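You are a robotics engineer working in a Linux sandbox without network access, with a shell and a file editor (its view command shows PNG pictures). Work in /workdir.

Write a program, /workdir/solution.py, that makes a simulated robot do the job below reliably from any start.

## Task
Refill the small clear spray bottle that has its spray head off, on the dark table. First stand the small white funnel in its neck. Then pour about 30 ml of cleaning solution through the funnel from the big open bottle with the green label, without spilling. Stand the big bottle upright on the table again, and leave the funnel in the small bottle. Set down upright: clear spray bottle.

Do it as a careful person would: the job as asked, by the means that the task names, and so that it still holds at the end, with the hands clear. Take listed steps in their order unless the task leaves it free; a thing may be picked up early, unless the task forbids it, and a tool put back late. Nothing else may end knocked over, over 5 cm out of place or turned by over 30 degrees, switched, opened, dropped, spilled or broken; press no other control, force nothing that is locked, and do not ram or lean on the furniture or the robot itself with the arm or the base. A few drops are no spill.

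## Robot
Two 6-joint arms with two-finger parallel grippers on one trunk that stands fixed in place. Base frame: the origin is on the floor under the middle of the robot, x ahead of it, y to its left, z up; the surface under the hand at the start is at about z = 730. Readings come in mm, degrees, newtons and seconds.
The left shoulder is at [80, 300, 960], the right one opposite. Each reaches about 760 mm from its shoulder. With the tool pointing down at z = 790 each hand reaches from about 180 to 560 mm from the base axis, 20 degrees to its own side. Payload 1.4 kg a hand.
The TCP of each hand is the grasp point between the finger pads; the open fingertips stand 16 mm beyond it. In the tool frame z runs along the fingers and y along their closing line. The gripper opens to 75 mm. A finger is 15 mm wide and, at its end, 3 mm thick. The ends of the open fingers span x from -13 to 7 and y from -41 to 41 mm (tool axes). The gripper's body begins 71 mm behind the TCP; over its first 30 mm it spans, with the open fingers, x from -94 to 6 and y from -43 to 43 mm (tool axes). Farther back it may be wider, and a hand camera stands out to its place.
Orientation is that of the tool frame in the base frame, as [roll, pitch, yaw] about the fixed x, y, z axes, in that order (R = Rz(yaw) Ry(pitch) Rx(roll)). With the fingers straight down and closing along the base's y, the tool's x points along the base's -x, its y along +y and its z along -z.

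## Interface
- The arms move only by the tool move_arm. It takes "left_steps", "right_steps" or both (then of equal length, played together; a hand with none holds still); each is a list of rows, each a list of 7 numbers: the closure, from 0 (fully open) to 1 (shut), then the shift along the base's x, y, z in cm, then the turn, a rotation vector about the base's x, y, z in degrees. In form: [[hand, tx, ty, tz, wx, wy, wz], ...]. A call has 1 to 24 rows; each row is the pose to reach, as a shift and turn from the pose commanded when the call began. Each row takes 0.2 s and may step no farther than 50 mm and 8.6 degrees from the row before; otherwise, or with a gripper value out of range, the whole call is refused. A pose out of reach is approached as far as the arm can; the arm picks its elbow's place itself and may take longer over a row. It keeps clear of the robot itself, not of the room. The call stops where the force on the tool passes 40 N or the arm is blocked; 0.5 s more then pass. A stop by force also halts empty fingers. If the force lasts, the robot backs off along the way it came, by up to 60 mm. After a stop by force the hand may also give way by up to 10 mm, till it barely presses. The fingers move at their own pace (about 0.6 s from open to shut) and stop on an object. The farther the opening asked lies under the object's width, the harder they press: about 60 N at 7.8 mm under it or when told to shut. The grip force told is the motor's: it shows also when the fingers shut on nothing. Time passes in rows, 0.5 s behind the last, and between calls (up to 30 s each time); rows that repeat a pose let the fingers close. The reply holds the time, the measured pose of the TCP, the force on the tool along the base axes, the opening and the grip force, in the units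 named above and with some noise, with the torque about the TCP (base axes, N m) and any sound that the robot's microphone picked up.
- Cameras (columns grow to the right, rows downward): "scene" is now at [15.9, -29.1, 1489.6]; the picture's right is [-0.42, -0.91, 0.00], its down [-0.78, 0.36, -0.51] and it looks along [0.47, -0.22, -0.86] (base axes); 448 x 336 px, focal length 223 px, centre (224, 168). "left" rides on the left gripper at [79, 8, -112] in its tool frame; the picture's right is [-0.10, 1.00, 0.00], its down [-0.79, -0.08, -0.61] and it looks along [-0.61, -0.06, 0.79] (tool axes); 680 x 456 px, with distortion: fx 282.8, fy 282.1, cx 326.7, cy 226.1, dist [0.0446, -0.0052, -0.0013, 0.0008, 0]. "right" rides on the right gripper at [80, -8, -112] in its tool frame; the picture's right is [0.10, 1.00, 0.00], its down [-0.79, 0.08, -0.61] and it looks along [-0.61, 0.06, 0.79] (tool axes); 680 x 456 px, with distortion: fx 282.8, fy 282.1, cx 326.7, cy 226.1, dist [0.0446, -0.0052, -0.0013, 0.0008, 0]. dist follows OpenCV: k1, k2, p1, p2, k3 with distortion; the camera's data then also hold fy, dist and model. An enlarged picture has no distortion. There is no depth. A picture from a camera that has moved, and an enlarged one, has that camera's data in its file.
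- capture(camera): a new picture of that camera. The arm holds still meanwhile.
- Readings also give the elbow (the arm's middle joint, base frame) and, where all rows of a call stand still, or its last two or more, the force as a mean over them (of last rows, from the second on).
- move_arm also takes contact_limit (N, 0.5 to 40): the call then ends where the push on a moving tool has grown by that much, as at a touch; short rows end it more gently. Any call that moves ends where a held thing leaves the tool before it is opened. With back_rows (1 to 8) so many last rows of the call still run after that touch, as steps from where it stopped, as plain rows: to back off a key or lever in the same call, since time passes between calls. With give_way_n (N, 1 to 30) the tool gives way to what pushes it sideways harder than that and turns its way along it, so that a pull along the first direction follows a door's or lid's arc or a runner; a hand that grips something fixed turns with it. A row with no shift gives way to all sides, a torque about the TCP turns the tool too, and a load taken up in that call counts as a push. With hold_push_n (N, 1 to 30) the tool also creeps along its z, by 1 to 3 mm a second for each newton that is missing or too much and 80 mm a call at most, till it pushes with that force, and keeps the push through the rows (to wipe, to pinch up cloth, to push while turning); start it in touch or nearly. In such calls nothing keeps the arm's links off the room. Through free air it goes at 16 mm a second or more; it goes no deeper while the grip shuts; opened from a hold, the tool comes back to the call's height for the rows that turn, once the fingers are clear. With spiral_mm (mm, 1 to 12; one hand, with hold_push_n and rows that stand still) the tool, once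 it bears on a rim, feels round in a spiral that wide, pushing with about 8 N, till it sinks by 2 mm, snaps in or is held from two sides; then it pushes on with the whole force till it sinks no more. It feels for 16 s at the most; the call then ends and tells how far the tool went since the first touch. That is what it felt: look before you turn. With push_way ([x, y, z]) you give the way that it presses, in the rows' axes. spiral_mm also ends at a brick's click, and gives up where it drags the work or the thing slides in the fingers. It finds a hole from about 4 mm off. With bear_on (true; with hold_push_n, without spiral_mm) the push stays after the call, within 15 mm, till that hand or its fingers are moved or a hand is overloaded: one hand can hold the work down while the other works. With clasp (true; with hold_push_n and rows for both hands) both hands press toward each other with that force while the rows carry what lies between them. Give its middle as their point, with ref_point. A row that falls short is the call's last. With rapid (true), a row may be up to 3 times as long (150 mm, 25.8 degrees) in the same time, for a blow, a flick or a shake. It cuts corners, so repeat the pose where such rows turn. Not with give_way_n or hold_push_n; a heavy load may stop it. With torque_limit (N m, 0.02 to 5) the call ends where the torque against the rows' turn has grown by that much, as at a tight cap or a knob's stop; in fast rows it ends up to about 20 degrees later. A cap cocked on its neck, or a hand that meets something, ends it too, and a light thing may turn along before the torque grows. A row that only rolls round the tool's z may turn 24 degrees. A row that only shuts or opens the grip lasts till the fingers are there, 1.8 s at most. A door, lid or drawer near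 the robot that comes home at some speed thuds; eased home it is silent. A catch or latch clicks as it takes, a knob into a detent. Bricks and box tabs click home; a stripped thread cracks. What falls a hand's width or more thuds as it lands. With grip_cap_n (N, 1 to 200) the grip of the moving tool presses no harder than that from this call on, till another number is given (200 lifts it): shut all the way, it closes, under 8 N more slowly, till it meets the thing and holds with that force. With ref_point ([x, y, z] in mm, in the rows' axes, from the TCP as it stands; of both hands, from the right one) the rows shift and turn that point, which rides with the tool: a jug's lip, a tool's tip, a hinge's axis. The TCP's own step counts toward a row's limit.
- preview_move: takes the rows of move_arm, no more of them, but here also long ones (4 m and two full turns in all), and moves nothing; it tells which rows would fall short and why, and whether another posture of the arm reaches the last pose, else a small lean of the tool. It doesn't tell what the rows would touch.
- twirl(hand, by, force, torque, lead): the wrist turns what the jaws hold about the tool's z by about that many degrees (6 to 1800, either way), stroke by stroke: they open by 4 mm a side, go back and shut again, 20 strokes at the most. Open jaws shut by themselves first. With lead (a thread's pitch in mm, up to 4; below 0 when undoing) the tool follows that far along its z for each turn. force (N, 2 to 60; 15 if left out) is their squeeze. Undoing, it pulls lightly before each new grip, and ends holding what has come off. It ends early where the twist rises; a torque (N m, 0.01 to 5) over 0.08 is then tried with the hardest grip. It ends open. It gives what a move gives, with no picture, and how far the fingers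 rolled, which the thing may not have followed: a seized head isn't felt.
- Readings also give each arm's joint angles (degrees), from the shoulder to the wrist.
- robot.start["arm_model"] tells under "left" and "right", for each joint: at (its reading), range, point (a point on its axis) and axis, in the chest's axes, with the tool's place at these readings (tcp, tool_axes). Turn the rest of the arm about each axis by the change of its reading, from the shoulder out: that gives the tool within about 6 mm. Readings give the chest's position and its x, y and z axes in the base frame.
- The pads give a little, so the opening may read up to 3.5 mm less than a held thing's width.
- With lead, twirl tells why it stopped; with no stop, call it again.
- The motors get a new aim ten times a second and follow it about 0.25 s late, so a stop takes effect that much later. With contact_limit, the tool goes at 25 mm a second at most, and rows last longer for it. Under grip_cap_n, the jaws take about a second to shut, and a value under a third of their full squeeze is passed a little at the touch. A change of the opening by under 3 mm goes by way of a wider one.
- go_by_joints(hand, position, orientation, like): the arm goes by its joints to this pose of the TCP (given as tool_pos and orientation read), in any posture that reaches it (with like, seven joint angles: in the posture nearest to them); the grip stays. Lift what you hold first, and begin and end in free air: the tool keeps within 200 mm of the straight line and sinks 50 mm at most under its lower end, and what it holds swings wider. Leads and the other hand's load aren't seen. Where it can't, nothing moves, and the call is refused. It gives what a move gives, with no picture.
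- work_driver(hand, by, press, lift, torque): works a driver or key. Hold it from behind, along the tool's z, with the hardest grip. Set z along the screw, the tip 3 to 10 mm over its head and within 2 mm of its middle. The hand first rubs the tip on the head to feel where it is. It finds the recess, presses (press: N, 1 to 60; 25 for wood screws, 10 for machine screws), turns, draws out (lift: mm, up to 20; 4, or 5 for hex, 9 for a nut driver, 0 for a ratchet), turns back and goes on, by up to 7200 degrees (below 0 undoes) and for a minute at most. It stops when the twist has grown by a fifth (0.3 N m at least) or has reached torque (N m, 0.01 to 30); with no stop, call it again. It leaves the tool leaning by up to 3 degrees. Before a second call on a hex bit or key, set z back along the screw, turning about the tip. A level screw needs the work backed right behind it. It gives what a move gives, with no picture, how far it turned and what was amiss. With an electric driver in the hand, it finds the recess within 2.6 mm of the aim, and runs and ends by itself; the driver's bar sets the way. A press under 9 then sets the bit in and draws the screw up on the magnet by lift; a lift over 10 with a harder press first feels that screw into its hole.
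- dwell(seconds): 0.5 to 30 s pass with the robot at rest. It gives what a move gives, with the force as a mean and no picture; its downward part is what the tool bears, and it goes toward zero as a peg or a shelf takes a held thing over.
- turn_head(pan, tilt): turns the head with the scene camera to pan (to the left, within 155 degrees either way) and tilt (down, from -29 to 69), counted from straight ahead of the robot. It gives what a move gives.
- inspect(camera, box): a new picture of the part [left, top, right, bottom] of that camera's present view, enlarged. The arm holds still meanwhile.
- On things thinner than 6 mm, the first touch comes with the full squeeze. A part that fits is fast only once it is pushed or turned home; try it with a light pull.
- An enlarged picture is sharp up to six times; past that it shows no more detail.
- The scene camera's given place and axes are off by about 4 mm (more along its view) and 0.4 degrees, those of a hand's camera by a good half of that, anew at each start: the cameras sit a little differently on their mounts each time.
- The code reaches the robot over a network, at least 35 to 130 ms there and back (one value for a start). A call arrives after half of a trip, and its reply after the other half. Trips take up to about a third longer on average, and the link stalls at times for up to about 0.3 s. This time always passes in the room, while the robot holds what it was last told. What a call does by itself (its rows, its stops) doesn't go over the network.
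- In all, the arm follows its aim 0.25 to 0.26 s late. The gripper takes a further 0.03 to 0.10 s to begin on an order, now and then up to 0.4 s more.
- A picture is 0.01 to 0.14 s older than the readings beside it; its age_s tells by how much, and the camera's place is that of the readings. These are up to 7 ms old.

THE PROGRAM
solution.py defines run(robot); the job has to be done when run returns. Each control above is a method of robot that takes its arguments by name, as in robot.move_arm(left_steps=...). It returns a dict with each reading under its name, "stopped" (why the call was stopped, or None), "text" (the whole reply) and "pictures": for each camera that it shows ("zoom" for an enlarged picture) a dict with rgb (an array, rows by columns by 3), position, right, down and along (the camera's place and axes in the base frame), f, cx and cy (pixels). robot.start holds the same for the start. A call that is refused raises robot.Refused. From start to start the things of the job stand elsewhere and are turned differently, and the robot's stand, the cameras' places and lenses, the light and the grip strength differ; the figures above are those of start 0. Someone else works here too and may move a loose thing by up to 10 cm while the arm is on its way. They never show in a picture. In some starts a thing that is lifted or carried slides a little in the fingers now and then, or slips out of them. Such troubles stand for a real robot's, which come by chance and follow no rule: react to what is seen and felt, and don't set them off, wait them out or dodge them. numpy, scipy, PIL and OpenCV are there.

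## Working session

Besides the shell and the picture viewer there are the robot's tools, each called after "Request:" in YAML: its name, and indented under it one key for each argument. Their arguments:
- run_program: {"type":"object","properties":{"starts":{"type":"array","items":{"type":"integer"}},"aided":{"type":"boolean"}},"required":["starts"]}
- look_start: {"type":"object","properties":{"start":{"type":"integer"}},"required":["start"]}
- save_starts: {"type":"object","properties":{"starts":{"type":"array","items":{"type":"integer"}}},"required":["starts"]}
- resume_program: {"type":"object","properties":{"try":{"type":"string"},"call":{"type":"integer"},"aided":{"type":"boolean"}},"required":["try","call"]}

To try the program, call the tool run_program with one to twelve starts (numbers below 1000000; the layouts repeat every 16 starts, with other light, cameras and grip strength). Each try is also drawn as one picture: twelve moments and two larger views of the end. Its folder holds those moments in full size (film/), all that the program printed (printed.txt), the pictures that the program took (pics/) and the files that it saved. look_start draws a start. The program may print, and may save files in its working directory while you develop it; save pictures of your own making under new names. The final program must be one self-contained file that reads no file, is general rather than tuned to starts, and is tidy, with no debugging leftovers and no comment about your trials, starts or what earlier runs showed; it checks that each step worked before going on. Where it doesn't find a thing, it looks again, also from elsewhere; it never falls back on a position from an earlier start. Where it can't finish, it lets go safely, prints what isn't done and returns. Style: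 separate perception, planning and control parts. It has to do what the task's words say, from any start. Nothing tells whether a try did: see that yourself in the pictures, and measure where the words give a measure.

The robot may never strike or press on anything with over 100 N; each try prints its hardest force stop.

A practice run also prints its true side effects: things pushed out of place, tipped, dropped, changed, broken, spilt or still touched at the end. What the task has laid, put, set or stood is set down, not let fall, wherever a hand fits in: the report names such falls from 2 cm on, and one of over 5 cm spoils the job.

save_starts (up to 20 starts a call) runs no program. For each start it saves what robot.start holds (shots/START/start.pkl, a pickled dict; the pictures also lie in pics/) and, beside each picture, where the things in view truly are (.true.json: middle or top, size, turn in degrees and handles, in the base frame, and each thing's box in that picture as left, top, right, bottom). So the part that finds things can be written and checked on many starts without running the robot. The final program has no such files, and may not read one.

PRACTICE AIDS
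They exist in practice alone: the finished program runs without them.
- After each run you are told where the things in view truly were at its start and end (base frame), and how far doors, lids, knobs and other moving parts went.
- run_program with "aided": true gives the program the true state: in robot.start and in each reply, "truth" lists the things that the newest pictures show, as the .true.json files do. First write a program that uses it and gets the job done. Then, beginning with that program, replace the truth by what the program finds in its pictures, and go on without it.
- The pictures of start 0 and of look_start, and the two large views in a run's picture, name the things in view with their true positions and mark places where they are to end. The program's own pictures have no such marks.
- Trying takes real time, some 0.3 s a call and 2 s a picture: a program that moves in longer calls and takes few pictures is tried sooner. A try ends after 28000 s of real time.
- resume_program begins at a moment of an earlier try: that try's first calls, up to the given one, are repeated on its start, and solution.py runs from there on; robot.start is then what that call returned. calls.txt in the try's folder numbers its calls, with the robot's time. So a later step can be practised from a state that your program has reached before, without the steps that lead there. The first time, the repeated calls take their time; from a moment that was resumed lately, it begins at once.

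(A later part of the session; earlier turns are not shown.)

View /tmp/a.png

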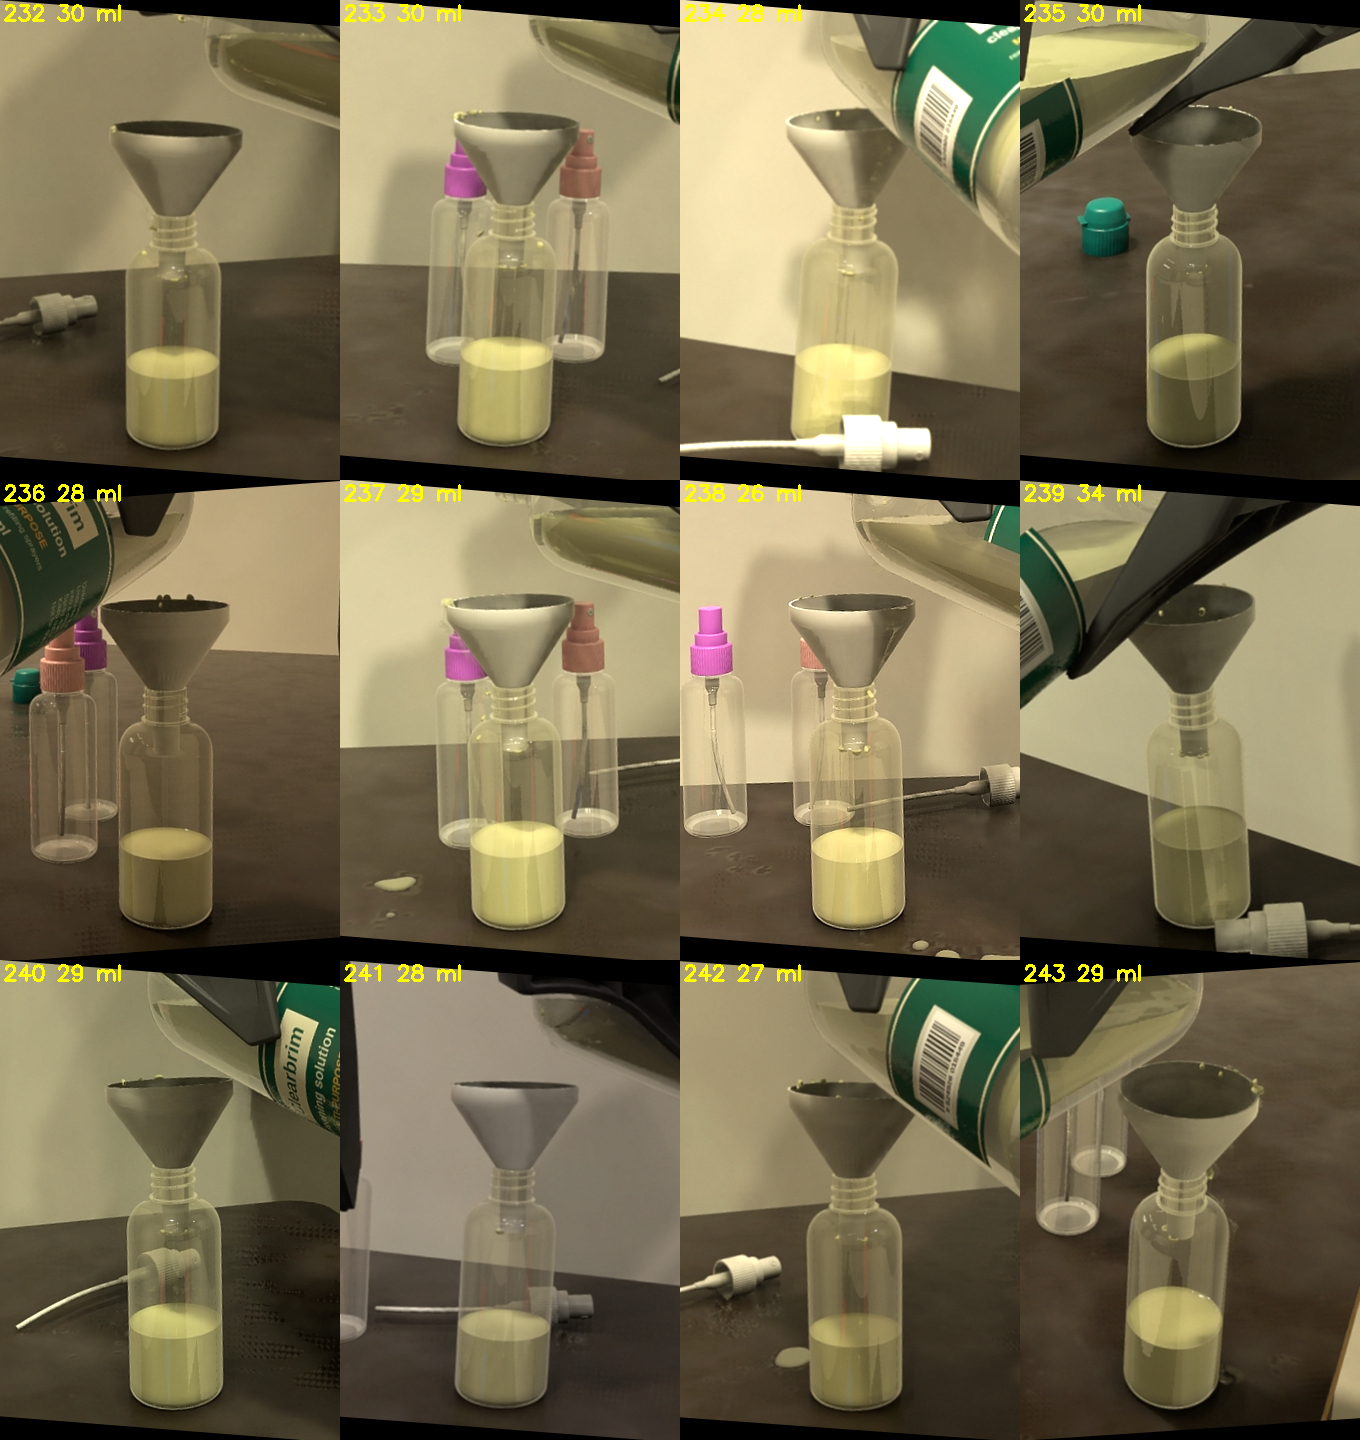

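View /tmp/b.png

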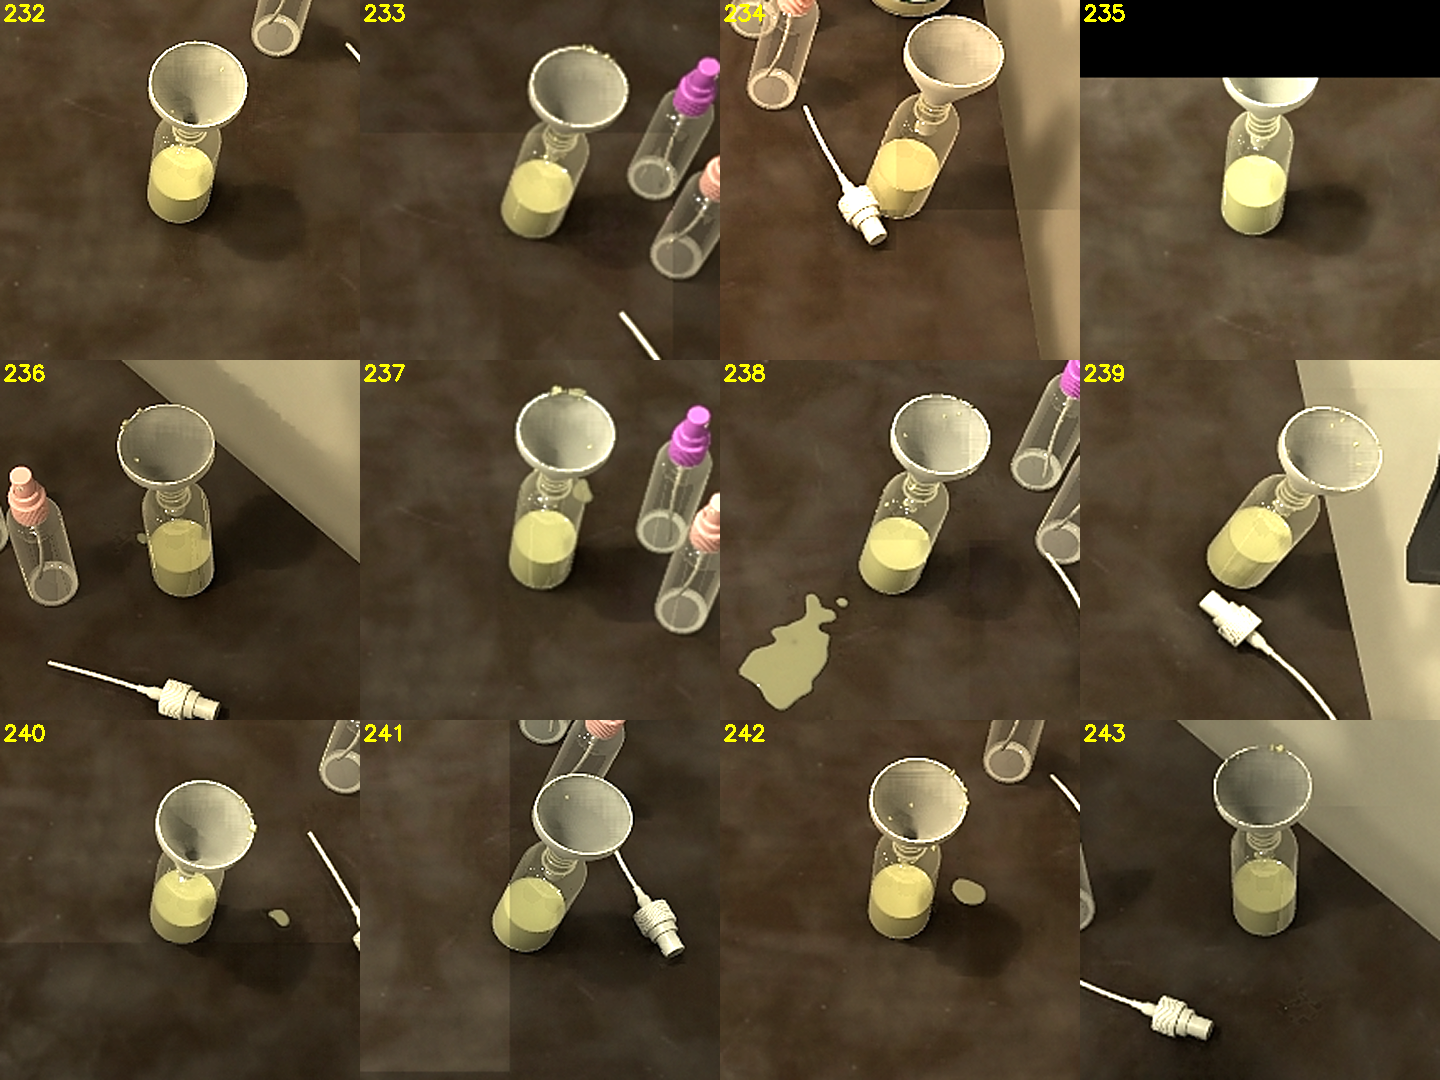

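```bash
cd /workdir; ls src dev | head -150; cat runs/056_start238/printed.txt; ls runs/056_start238 runs/056_start238/pics | head -20; ls runs/056_start238/pics | wc -l
```

```text
dev:
a1.py
all_left.png
all_right.png
all_scene.png
build.sh
cal.py
cov0.txt
dec.pkl
ds.py
e1.py
e10.py
e11.py
e12.py
e13.py
e14.py
e15.py
e16.py
e17.py
e2.py
e3.py
e4.py
e5.py
e6.py
e7.py
e8.py
e9.py
ed.py
final_ctx11.py
final_ctx14.py
final_ctx16a.py
final_ctx16b.py
gd.py
jr.py
kin.py
lg.sh
lib0.py
lips.pkl
loc.pkl
m.png
m1.png
m2.png
mont.py
o_0.txt
o_12.txt
o_4.txt
o_8.txt
o_a.txt
o_b.txt
rect.py
refit.py
rows.py
scenes.pkl
scenes_old.pkl
sf.py
src_ctx10
src_ctx11
src_ctx13a
src_ctx14a
src_ctx16a
src_ctx7
src_ctx8
src_ctx9
src_v1
summ.py
t1.py
t10.py
t11.py
t12.py
t13.py
t14.py
t15.py
t16.py
t17.py
t18.py
t19.py
t2.py
t20.py
t21.py
t22.py
t23.py
t24.py
t25.py
t26.py
t27.py
t3.py
t30.py
t31.py
t32.py
t33.py
t34.py
t35.py
t4.py
t40.py
t41.py
t42.py
t43.py
t44.py
t45.py
t46.py
t47.py
t48.py
t49.py
t5.py
t50.py
t51.py
t52.py
t53.py
t54.py
t55.py
t56.py
t57.py
t6.py
t60.py
t61.py
t62.py
t63.py
t64.py
t7.py
t70.py
t71.py
t72.py
t73.py
t74.py
t75.py
t76.py
t77.py
t78.py
t79.py
t8.py
t80.py
t81.py
t82.py
t83.py
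t84.py
t85.py
t86.py
t87.py
t88.py
t89.py
t9.py
t90.py
t91.py
t92.py
t93.py
tail.py
tr.py
vis.py
watch.pkl
west.pkl
Trouble: the funnel isn't where it was.
Done: the funnel stands in the spray bottle, which holds about 26 ml.
runs/056_start238:
calls.txt
film
film.png
pics
printed.txt
solution.py

runs/056_start238/pics:
000_left.json
000_left.png
000_right.json
000_right.png
000_scene.json
000_scene.png
005_zoom.json
005_zoom.png
006_zoom.json
006_zoom.png
007_zoom.json
242
```

```bash
cd /workdir && cat dev/build.sh; wc -l src/*; cut -c1-200 runs/056_start238/calls.txt | tail -150
```

```text
#!/bin/bash
# build.sh [extra files...] : dev build.  build.sh final : the clean program
cd /workdir
if [ "$1" = final ]; then cat src/[a-y]_*.py > solution.py; else cat src/[a-y]_*.py "$@" dev/tail.py > solution.py; fi
python3 -m py_compile solution.py && wc -l solution.py
   113 src/a_head.py
   410 src/b_fit.py
   202 src/c_survey.py
   238 src/d_kin.py
   395 src/e_plan.py
   311 src/f_ctl.py
   451 src/g_job.py
  2120 total
78 114.8 s inspect
79 116.5 s move_arm
80 118.4 s move_arm
81 123.2 s move_arm
82 127.8 s move_arm
83 128.0 s inspect
84 131.7 s move_arm
85 131.8 s inspect
86 133.2 s move_arm
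87 133.3 s inspect
88 134.8 s move_arm
89 134.9 s inspect
90 136.3 s move_arm
91 136.4 s inspect
92 137.9 s move_arm
93 138.0 s inspect
94 139.5 s move_arm
95 139.6 s inspect
96 141.0 s move_arm
97 141.2 s inspect
98 142.5 s move_arm
99 142.7 s inspect
100 144.1 s move_arm
101 144.2 s inspect
102 145.6 s move_arm
103 145.7 s inspect
104 147.2 s move_arm
105 147.3 s inspect
106 148.7 s move_arm
107 148.8 s inspect
108 150.2 s move_arm
109 150.4 s inspect
110 151.9 s move_arm
111 152.0 s inspect
112 154.0 s move_arm
113 156.5 s move_arm
114 160.2 s move_arm
115 161.3 s turn_head
116 161.5 s inspect
117 161.6 s inspect
118 161.8 s inspect
119 161.9 s inspect
120 162.1 s inspect
121 162.3 s inspect
122 162.4 s inspect
123 172.8 s move_arm
124 176.0 s move_arm
125 176.1 s inspect
126 181.0 s move_arm
127 181.2 s inspect
128 184.3 s move_arm
129 184.5 s inspect
130 186.2 s move_arm
131 186.4 s inspect
132 188.3 s move_arm
133 188.4 s inspect
134 189.9 s move_arm
135 190.1 s inspect
136 191.4 s move_arm
137 193.3 s move_arm
138 193.4 s inspect
139 195.3 s move_arm
140 197.2 s move_arm
141 198.8 s move_arm
142 199.0 s inspect
143 203.3 s move_arm
144 207.6 s move_arm
145 207.7 s inspect
146 208.0 s inspect
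147 209.6 s move_arm
148 209.7 s inspect
149 210.1 s inspect
150 211.5 s move_arm
151 211.6 s inspect
152 211.8 s inspect
153 214.4 s move_arm
154 216.1 s move_arm
155 216.2 s inspect
156 216.4 s inspect
157 216.7 s inspect
158 217.8 s move_arm
159 218.0 s inspect
160 218.2 s inspect
161 219.5 s move_arm
162 219.6 s inspect
163 219.8 s inspect
164 221.1 s move_arm
165 221.2 s inspect
166 221.4 s inspect
167 222.7 s move_arm
168 222.9 s inspect
169 223.1 s inspect
170 224.3 s move_arm
171 224.5 s inspect
172 224.7 s inspect
173 226.0 s move_arm
174 226.1 s inspect
175 226.3 s inspect
176 227.6 s move_arm
177 227.7 s inspect
178 227.9 s inspect
179 229.2 s move_arm
180 229.3 s inspect
181 229.6 s inspect
182 230.9 s move_arm
183 231.0 s inspect
184 231.2 s inspect
185 232.2 s move_arm
186 232.4 s inspect
187 232.6 s inspect
188 233.9 s move_arm
189 234.0 s inspect
190 234.2 s inspect
191 235.5 s move_arm
192 235.6 s inspect
193 235.9 s inspect
194 236.9 s move_arm
195 237.1 s inspect
196 237.3 s inspect
197 238.6 s move_arm
198 238.7 s inspect
199 238.9 s inspect
200 240.5 s move_arm
201 244.1 s dwell
202 244.3 s inspect
203 246.5 s move_arm
204 249.0 s move_arm
205 249.1 s inspect
206 253.7 s move_arm
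207 257.8 s move_arm
208 257.9 s inspect
209 261.0 s move_arm
210 261.1 s inspect
211 262.8 s move_arm
212 264.3 s move_arm
213 265.3 s move_arm
214 267.4 s move_arm
215 269.8 s move_arm
216 273.3 s move_arm
217 276.8 s move_arm
218 280.1 s move_arm
219 283.3 s move_arm
220 284.5 s turn_head
221 284.6 s inspect
222 284.8 s inspect
223 284.9 s inspect
224 285.1 s inspect
225 285.2 s inspect
226 285.4 s inspect
227 285.5 s inspect
```

```bash
cd /workdir && cat src/g_job.py
```

```text
# ======================================================================================
# The job
# ======================================================================================

WANTED_ML, ENOUGH_ML = 30.0, 26.0
FLOW = 3.6  # ml a second; a thinner stream may run down the bottle's outside
THROW = 10.0  # by so much the lip is drawn back for a full stream
HEAD_SHARE = 0.3  # of the funnel's place for the pour, since a hand's camera points a little off
AFTERFLOW = 1.7  # seconds of flow that follow the last look, on average
FUNNEL_FORCE, BIG_FORCE = 12.0, 60.0
BIG_WEIGHT = 2.4
SPOUT_AIMS = (-0.7, -0.7, -2.0, 0.6, -3.0)  # ahead of the neck's middle; a hand that meets the rim yields forward
ATTEMPTS, REGRIPS = 20, 3


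def trend(marks):
    """The rate and the latest value of a line through some (time, value) marks."""
    times, values = np.transpose(marks)
    return np.polyfit(times - times[-1], values, 1) if len(marks) > 1 else (0.0, values[0])


class Job:
    def __init__(self, robot):
        self.robot, self.rig = robot, Rig(robot)
        self.hands = self.rig.hands
        self.table = self.room = self.scene = None
        self.shunned = ()
        self.least_gap = 6.0
        self.doubt = 38.0  # how far the head and a hand may disagree on a place
        self.regrips = 0
        self.poured = 0.0

    # ---- Looking round and getting about ----

    def raise_hands(self):
        for hand in self.hands.values():
            if hand.pose.p[2] < TABLE_Z + 220:
                hand.go(hand.pose.shifted(50 * UP), 150, learn=False)
            hand.follow(joint_line(hand.joints, park_posture(hand.arm))[1:], learn=False)

    def survey(self):
        """Finds the things of the job, and looks again from elsewhere as long as one is missing."""
        held = {hand.load.shape for hand in self.hands.values() if hand.load}
        shapes = (SMALL, BIG) if held else (FUNNEL, SMALL, READY, BIG)
        for count, (view, doubt) in enumerate(chain(self.head_views(), self.hand_views())):
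            seen = read_scene(view, self.table, shapes, doubt)
            self.scene = self.scene.completed(seen) if count else seen
            if self.scene.missing() <= held:
                return
        raise Impasse("the funnel or a bottle can't be seen")

    def head_views(self):
        corners = np.array([[x, y, z] for x in (150, 850) for y in (-450, 450) for z in (TABLE_Z, TABLE_Z + 160)])
        for pan, tilt in ((0, 69), (-30, 60), (30, 60)):
            overview = self.rig.turn_head(pan, tilt)
            if self.table is None:
                self.table = table_outline(overview)
                self.room = room_border(self.table, np.vstack([self.body(hand) for hand in self.hands.values()]))
            yield self.rig.head.panorama(corners, overview), 1.0

    def hand_views(self):
        for spot in (np.array([x, y, TABLE_Z]) for x in (300, 550) for y in (0, -260, 260)):
            plan = self.plan(plan_vantage, spot) if depth_inside(self.table, spot[:2]) > -80 else None
            if plan:
                hand = self.hands[plan[0]]
                self.travel(hand, plan[1].posture)
                view = hand.camera.zoom(np.vstack([circle(spot + height * UP, UP, 190, 8) for height in (0, 130)]))
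                self.travel(hand, park_posture(hand.arm))
                yield view, 4.0

    def holder(self):
        return next((hand for hand in self.hands.values() if hand.load), None)

    def body(self, hand):
        return hand.arm.body(hand.joints, hand_balls(hand.opening))

    def space(self, hand):
        space = Space(hand.arm, self.scene, self.room, self.body(self.rig.other(hand)), hand_balls(hand.opening),
                      shunned=self.shunned, least_gap=self.least_gap)
        if hand.load is None:
            return space
        return replace(space, scene=self.scene.without(hand.load.shape), held=thing_balls(hand.load.shape, hand.load.held))

    def plan(self, planner, *details):
        return planner({side: self.space(hand) for side, hand in self.hands.items()},
                       {side: hand.camera.mount.p for side, hand in self.hands.items()}, *details)

    def travel(self, hand, posture):
        level_axis = hand.load.held.axis if hand.load and hand.load.shape is BIG else None
        path = route(self.space(hand), hand.joints, posture, level_axis)
        if path is None:
            raise Trouble(f"the {hand.side} arm has no clear way")
        hand.follow(path[1:], 150 if level_axis is None else 100, learn=False)

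    def parked(self, hand):
        return np.abs(hand.joints - park_posture(hand.arm)).max() < 4

    def calibrate(self, hand):
        for pitch in (33, 20):
            if not hand.camera.calibrated:
                self.travel(hand, park_posture(hand.arm, pitch))
                hand.camera.calibrate()

    def sight(self, hand, shape, guess, reach):
        """Looks at a thing with a hand's camera. One that has been moved calls for a new plan."""
        known = self.scene.place_of(shape)
        as_seen = Pose(guess.foot, turn(turn_between(known.axis, guess.axis)))
        others = [(other, Place(place.foot - known.foot, place.axis).out_of(as_seen)) for other, place in self.scene.without(shape).things]
        place = hand.camera.sight(shape, guess, reach, others)
        if np.linalg.norm(place.foot[:2] - known.foot[:2]) > self.doubt:
            self.doubt += 8
            raise Trouble(f"the {shape.name} seems to have been moved")
        return place

    # ---- Taking and letting go ----

    def approach(self, hand, shape, pick, steps, within):
        """Brings the open fingers round a thing, going on to the next step only when in line with it."""
        self.calibrate(hand)
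        hand.open_round(shape.width(pick.how.height))
        self.travel(hand, pick.posture)
        place, stage = self.sight(hand, shape, self.scene.place_of(shape), 40), 0
        for count in range(len(steps) + 6):
            hand.go(pick.how.pose(place, *steps[stage]), 70, learn=count > 0)
            place = self.sight(hand, shape, place, 10)
            miss = np.abs(hand.pose.into(pick.how.pose(place, *steps[stage]).p))
            if stage + 1 == len(steps) and np.all(miss < np.array(within) * max(1 + 0.3 * (count - len(steps)), 1)):
                return place
            if stage + 1 < len(steps) and miss[1] < (9 if stage == 0 else 3.5) and miss.max() < 20:
                stage += 1
        raise Trouble(f"the fingers can't be brought round the {shape.name}")

    def grasp(self, hand, shape, place, pick, force, above):
        width = shape.width(pick.how.height)
        hand.load = Load(shape, place.into(hand.pose), width, place, above)
        hand.set_opening(width + 5, 2, force)
        hand.set_opening(width - 14, 6)
        hand.check_load(strict=shape is FUNNEL)

    def release(self, hand):
        width, hand.load = hand.load.width, None
        hand.open_round(width)

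    def draw_back(self, hand):
        space = self.space(hand)
        if hand.pose.p[2] < TABLE_Z + 190 and space.gap(hand.joints[None])[0] < 40:
            hand.go(way_out(space, hand.pose) or hand.pose, 50, learn=False)

    def put_back(self, hand):
        load = hand.load
        while load.way_back:
            hand.go(load.way_back[-1], 60, learn=False)
            load.way_back = load.way_back[:-1]
        if np.linalg.norm(hand.load_place().foot - load.origin.foot) > 45:
            if load.shape is BIG:
                hand.check_load(strict=False)
                yaw = tool_yaw(hand.arm.poses([load.above])[0])
                for move in plan_standing(self.space(hand), load.held, self.scene.place_of(BIG), yaw)[:1]:
                    self.move_origin(load, move)
            self.travel(hand, load.above)
        self.set_down(hand)

    def move_origin(self, load, move):
        load.origin, load.above = moved(load.origin, *move.how), move.posture
        self.scene = self.scene.including(load.shape, moved(self.scene.place_of(load.shape), *move.how))

    def set_down(self, hand):
        """Sets the held thing down on its origin and lets go."""
        load = hand.load
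        for gap in (40, 10, -1):
            if gap < 0 or hand.check_load(strict=False).foot[2] > load.origin.foot[2] + gap:
                hand.go(hand.pose_for(Place(load.origin.foot + gap * UP, load.origin.axis)), 60 if gap > 0 else 20)
        load.weight = 0.0
        hand.go(hand.pose.shifted(-2 * UP), 20, learn=False)
        self.release(hand)

    def clear(self, hand):
        """Stands the big bottle back if this hand holds it, and takes the hand out of the head's view."""
        if hand.load and not hand.holds():
            print(f"The {hand.load.shape.name} has slipped out of the fingers.")
            self.release(hand)
        if hand.load and hand.load.shape is BIG:
            self.put_back(hand)
        if not self.parked(hand):
            self.draw_back(hand)
            self.travel(hand, park_posture(hand.arm))
        if hand.load is None:
            hand.open_round(FULL_OPENING)

    def clear_hands(self):
        first, second = sorted(self.hands.values(), key=lambda hand: (hand.load is None, hand.pose.p[2]))
        with suppress(Trouble):  # the second hand may be in its way
            self.clear(first)
        self.clear(second)
        self.clear(first)

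    # ---- The funnel ----

    def seat_funnel(self):
        hand = self.holder()
        if hand is None:
            plan = self.plan(plan_seating)
            if plan is None:
                return self.shift_funnel()
            hand = self.take_funnel(*plan[:2])
        seatings = plan_funnel_seating(self.space(hand), hand.camera.mount.p, hand.load.held)
        hand.load.uses += 1
        if not seatings or hand.load.uses > 3 or hand.load.width < FUNNEL.radius:
            self.put_back(hand)
            raise Trouble("this grip can't bring the funnel to the spray bottle")
        self.insert_funnel(hand, self.face_neck(hand, seatings))
        self.scene = self.scene.without(FUNNEL, SMALL).including(READY, self.scene.place_of(SMALL))
        self.release(hand)

    def shift_funnel(self):
        plan = self.plan(plan_funnel_shift)
        if plan is None:
            raise Impasse("no hand can bring the funnel to the spray bottle")
        hand = self.take_funnel(*plan[:2])
        self.move_origin(hand.load, plan[2])
        self.put_back(hand)

    def take_funnel(self, side, pick):
        hand = self.hands[side]
        funnel = self.approach(hand, FUNNEL, pick, FUNNEL_APPROACH[1:], (2.5, 1.0, 2.5))
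        self.grasp(hand, FUNNEL, funnel, pick, FUNNEL_FORCE, pick.posture)
        hand.go(hand.pose.shifted(20 * UP), 40, learn=False)
        hand.go(pick.how.pose(funnel, 50, 35), 90, learn=False)
        return hand

    def funnel_and_bottle(self, hand, small, reach, lean, strict=False):
        """The place of the held funnel and a sighting of the spray bottle below it, from one picture."""
        view = hand.camera.zoom(np.vstack([FUNNEL.surface(hand.load_place()), SMALL.surface(small)]), 0.8 * reach + 3)
        funnel = hand.check_load(view, strict)
        FUNNEL.hide(view, funnel)
        return funnel, locate(view, SMALL, small, reach, lean)

    def face_neck(self, hand, seatings):
        """Goes above the spray bottle with a heading in which no glare lies behind it. Returns its place."""
        def look(seating):
            self.travel(hand, seating.posture)
            return self.funnel_and_bottle(hand, self.scene.place_of(SMALL), 40, 4.0, strict=True)[1]

        tried = []
        for seating in seatings:
            if len(tried) < 3 and all(angle_between(heading(seating.how), heading(other.how)) > 40 for other, _ in tried):
                tried.append((seating, look(seating)))
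                if tried[-1][1].good and tried[-1][1].match > 0.84:
                    break
        seating, sighting = max(tried, key=lambda pair: pair[1].match)
        sighting = sighting if seating is tried[-1][0] else look(seating)
        if not sighting.good:
            raise Trouble("the spray bottle isn't where it was")
        return sighting.place

    def insert_funnel(self, hand, small):
        """Lowers the held funnel's spout into the neck, aiming a little differently after each miss."""
        above = hand.pose_for(Place(small.at(SMALL.height + 20), small.axis))
        drift = hand.drift(above, small.axis)
        hand.go(above.shifted(drift), 45)
        small, ahead = Place(small.foot + drift, small.axis), unit(np.cross(hand.pose.R[:, 1], UP))
        for offset in SPOUT_AIMS:
            if self.thread_spout(hand, small, offset * ahead):
                return
            tip = upright_frame(small, SMALL.height).into(hand.load_place().foot)
            hand.go(hand.pose.shifted((14 - tip[2]) * small.axis), 20, learn=False)
        raise Trouble("the funnel won't go into the neck")

    def thread_spout(self, hand, small, offset):
        """Creeps down with a look after each step. Gives up where the hand stalls or the bottle yields."""
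        heights, places = [], []
        for _ in range(30):
            funnel, sighting = self.funnel_and_bottle(hand, small, 8 if places else 14, 0.6)
            if sighting.seen < 0.1 or sighting.match < 0.5:
                return False
            small, mouth = sighting.place, upright_frame(sighting.place, SMALL.height)
            tip = mouth.into(funnel.foot)
            heights, places = heights + [hand.pose.p[2]], places + [small]
            stalled = len(heights) > 2 and heights[-3] - heights[-1] < 1.0 and tip[2] < 7
            inside, to_seat = tip[2] < -3 and np.linalg.norm(tip[:2]) < 3.5, tip[2] + SMALL.height - SEAT
            if inside and to_seat < (12 if stalled else 4.5):
                return True
            yields = angle_between(small.axis, places[0].axis) > 1.6 or np.linalg.norm(mouth.p - places[-2:][0].at(SMALL.height)) > 2.3
            if stalled or (not inside and (tip[2] < -3 or (yields and tip[2] < 4))):
                return False
            miss = mouth.out([0, 0, tip[2]]) + (0 if inside else offset) - funnel.foot
            descent = min(7, to_seat - 1) if inside else np.clip(0.3 * tip[2], 2, 5)
            if not inside and tip[2] < 5 and np.linalg.norm(miss) > 2.6:
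                if tip[2] < 1.5:
                    return False
                descent, heights = 0.0, []
            hand.creep(0.5 * miss - descent * small.axis)
        return False

    # ---- The pour ----

    def fill(self):
        plan = self.plan(plan_filling)
        if plan is None:
            raise Impasse("no hand can pour from the solution bottle")
        side, pick, pour, lookout = plan
        hand = self.hands[side]
        watcher = self.rig.other(hand)
        self.calibrate(hand)
        self.travel(watcher, lookout.posture)
        ready = self.scene.place_of(READY)
        watched = watcher.camera.sight(READY, ready, 15 + 0.12 * np.linalg.norm(ready.foot - watcher.camera.frame().p))
        self.take_big(hand, pick)
        rim = self.bring_to_funnel(hand, pick, pour)
        self.pour(hand, pour.how, rim, self.gauge(watcher, watched))
        self.put_back(hand)

    def take_big(self, hand, pick):
        big = self.approach(hand, BIG, pick, BIG_APPROACH, (4.0, 1.5, 3.0))
        self.grasp(hand, BIG, big, pick, BIG_FORCE, pick.postures[-1])
        hand.load.weight = BIG_WEIGHT
        for pose, speed in zip(lifting(pick.how.pose(big), big.foot), (30, 70, 90)):
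            hand.go(pose, speed)
        self.check_grip(hand, pick, strict=False)

    def check_grip(self, hand, pick, strict):
        """The held bottle's place. One that has slid till it hangs near its shoulder has to be taken afresh."""
        big = hand.check_load(strict=strict)
        if self.regrips < REGRIPS and (hand.pose.p - big.foot) @ big.axis > max(pick.how.height + 12, 92):
            self.regrips += 1
            raise Slip("the solution bottle has slid in the fingers")
        return big

    def bring_to_funnel(self, hand, pick, pour):
        """Brings the bottle's lip over the funnel. Returns the funnel's rim as this hand finds it."""
        self.travel(hand, pour.posture)
        load, ready, reach = hand.load, self.scene.place_of(READY), 40
        for _ in range(3):
            big = self.check_grip(hand, pick, strict=True)
            view = hand.camera.zoom(READY.surface(ready), 0.8 * reach + 3)
            BIG.hide(view, big, 2.0)
            sighting = locate(view, READY, ready, reach)
            if not sighting.good:
                raise Trouble("the spray bottle isn't where it was")
            ready, reach = sighting.place, 10
            bottle, funnel = fit_apart(view, ready)
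            rim = Pose(funnel.place.at(READY.height), upright_frame(bottle.place).R)
            peek = pour.how.peek(load.held, rim)
            if np.linalg.norm(peek.p - hand.pose.p) < 6:
                break
            hand.go(peek, 50)
        rim = rim.shifted(hand.drift(pour.how.pose(load.held, rim, 80), rim.R[:, 2]))
        rim = rim.shifted(HEAD_SHARE * np.clip(self.scene.place_of(READY).foot - rim.p, -18, 18) * [1, 1, 0])
        for pose in pour.how.entry(load.held, rim):
            load.way_back += (hand.pose,)
            hand.go(pose, 60)
        self.check_grip(hand, pick, strict=False)
        return rim

    def gauge(self, watcher, watched):
        """A function that measures the spray bottle's content, which has to stand where it was watched."""
        ready = watcher.camera.sight(READY, watched, 10)
        if np.any(np.abs(watcher.camera.frame().into([ready.at(64), watched.at(64)]).T @ [1, -1]) > (6, 6, 20)):
            raise Trouble("the spray bottle has been moved")
        points = np.vstack([READY.surface(ready), ready.at(165)])
        first = watcher.camera.zoom(points, 8)
        gauge = Gauge(first, fit_apart(first, ready)[0].place, self.poured)
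        return lambda: gauge.content(watcher.camera.zoom(points, 8))

    def pour(self, hand, pour, rim, content):
        """Pours in one go or more, and measures after each when the funnel has run dry."""
        tilt, steepest = 70.0, 86.0
        for _ in range(12):
            tilt = self.tip_over(hand, pour, rim, content, tilt, steepest)
            hand.go(pour.pose(hand.load.held, rim, tilt - 9), 150, learn=False)
            self.rig.wait(3.0)
            self.poured = content() or self.poured
            if self.poured >= ENOUGH_ML:
                return
            hand.check_load(strict=False)
            tilt, steepest = max(tilt - 5.0, 68.0), np.clip(tilt + 1.0, steepest, 93.0)
        raise Impasse("too little runs out of the solution bottle")

    def tip_over(self, hand, pour, rim, content, tilt, steepest):
        """Tips the bottle on little by little, till the level and its rise tell that it is enough or the bottle slides."""
        before, marks = self.poured, [(self.rig.time, self.poured)]
        while True:
            rate, amount = trend(marks[-4:])
            if amount + AFTERFLOW * rate >= WANTED_ML or tilt >= steepest + (3 if rate > 1 else 0):
                return tilt
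            tilt += np.clip(0.38 + 0.14 * (FLOW - rate), 0, 0.7) if self.poured > 0 else 1.0
            back = min(2 * (self.poured - before), THROW)
            hand.go(pour.pose(hand.load.held, rim, tilt, (-back, 0, 0)), 30, learn=tilt < 76)
            if hand.notice_slide():
                return tilt
            self.poured = max(self.poured, content())
            marks.append((self.rig.time, self.poured))

    # ---- The whole ----

    def undone(self):
        """What is still to be done, as far as is known."""
        seated = self.scene is not None and self.scene.place_of(READY) is not None
        standing_up = self.scene is not None and self.scene.place_of(BIG) is not None and self.holder() is None
        checks = ((seated, "the funnel isn't seen in the spray bottle"),
                  (self.poured >= ENOUGH_ML, f"only {self.poured:.0f} ml have been poured"),
                  (standing_up, "the solution bottle isn't seen standing free on the table"))
        return [text for done, text in checks if not done]

    def next_step(self):
        """Looks round and does the next thing. Returns whether all is done."""
        if self.room is None:
            self.raise_hands()
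        else:
            self.clear_hands()
        self.survey()
        if self.scene.place_of(READY) is None:
            self.seat_funnel()
        elif self.poured < ENOUGH_ML:
            self.fill()
        else:
            return True
        return False

    def let_go(self):
        hand = self.holder()
        if hand and hand.holds():
            self.put_back(hand)
        if self.room is not None:
            self.clear_hands()
        return True

    def persist(self, action, attempts):
        """Repeats an action till it tells that it is through. Returns whether it got there."""
        while attempts > 0:
            try:
                if action():
                    return True
                attempts -= 1
            except (Trouble, self.robot.Refused) as trouble:
                print(f"Trouble: {trouble}.")
                attempts -= getattr(trouble, "attempts", 1)
                self.shunned += () if isinstance(trouble, Slip) else tuple(hand.pose for hand in self.hands.values())
                self.least_gap -= 4.0 * isinstance(trouble, Impasse)
        return False


def run(robot):
    job = Job(robot)
    if job.persist(job.next_step, ATTEMPTS):
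        print(f"Done: the funnel stands in the spray bottle, which holds about {job.poured:.0f} ml.")
    else:
        job.persist(job.let_go, 3)
        print(f"Not done: {'; '.join(job.undone()) or 'the end could not be checked'}.")
```

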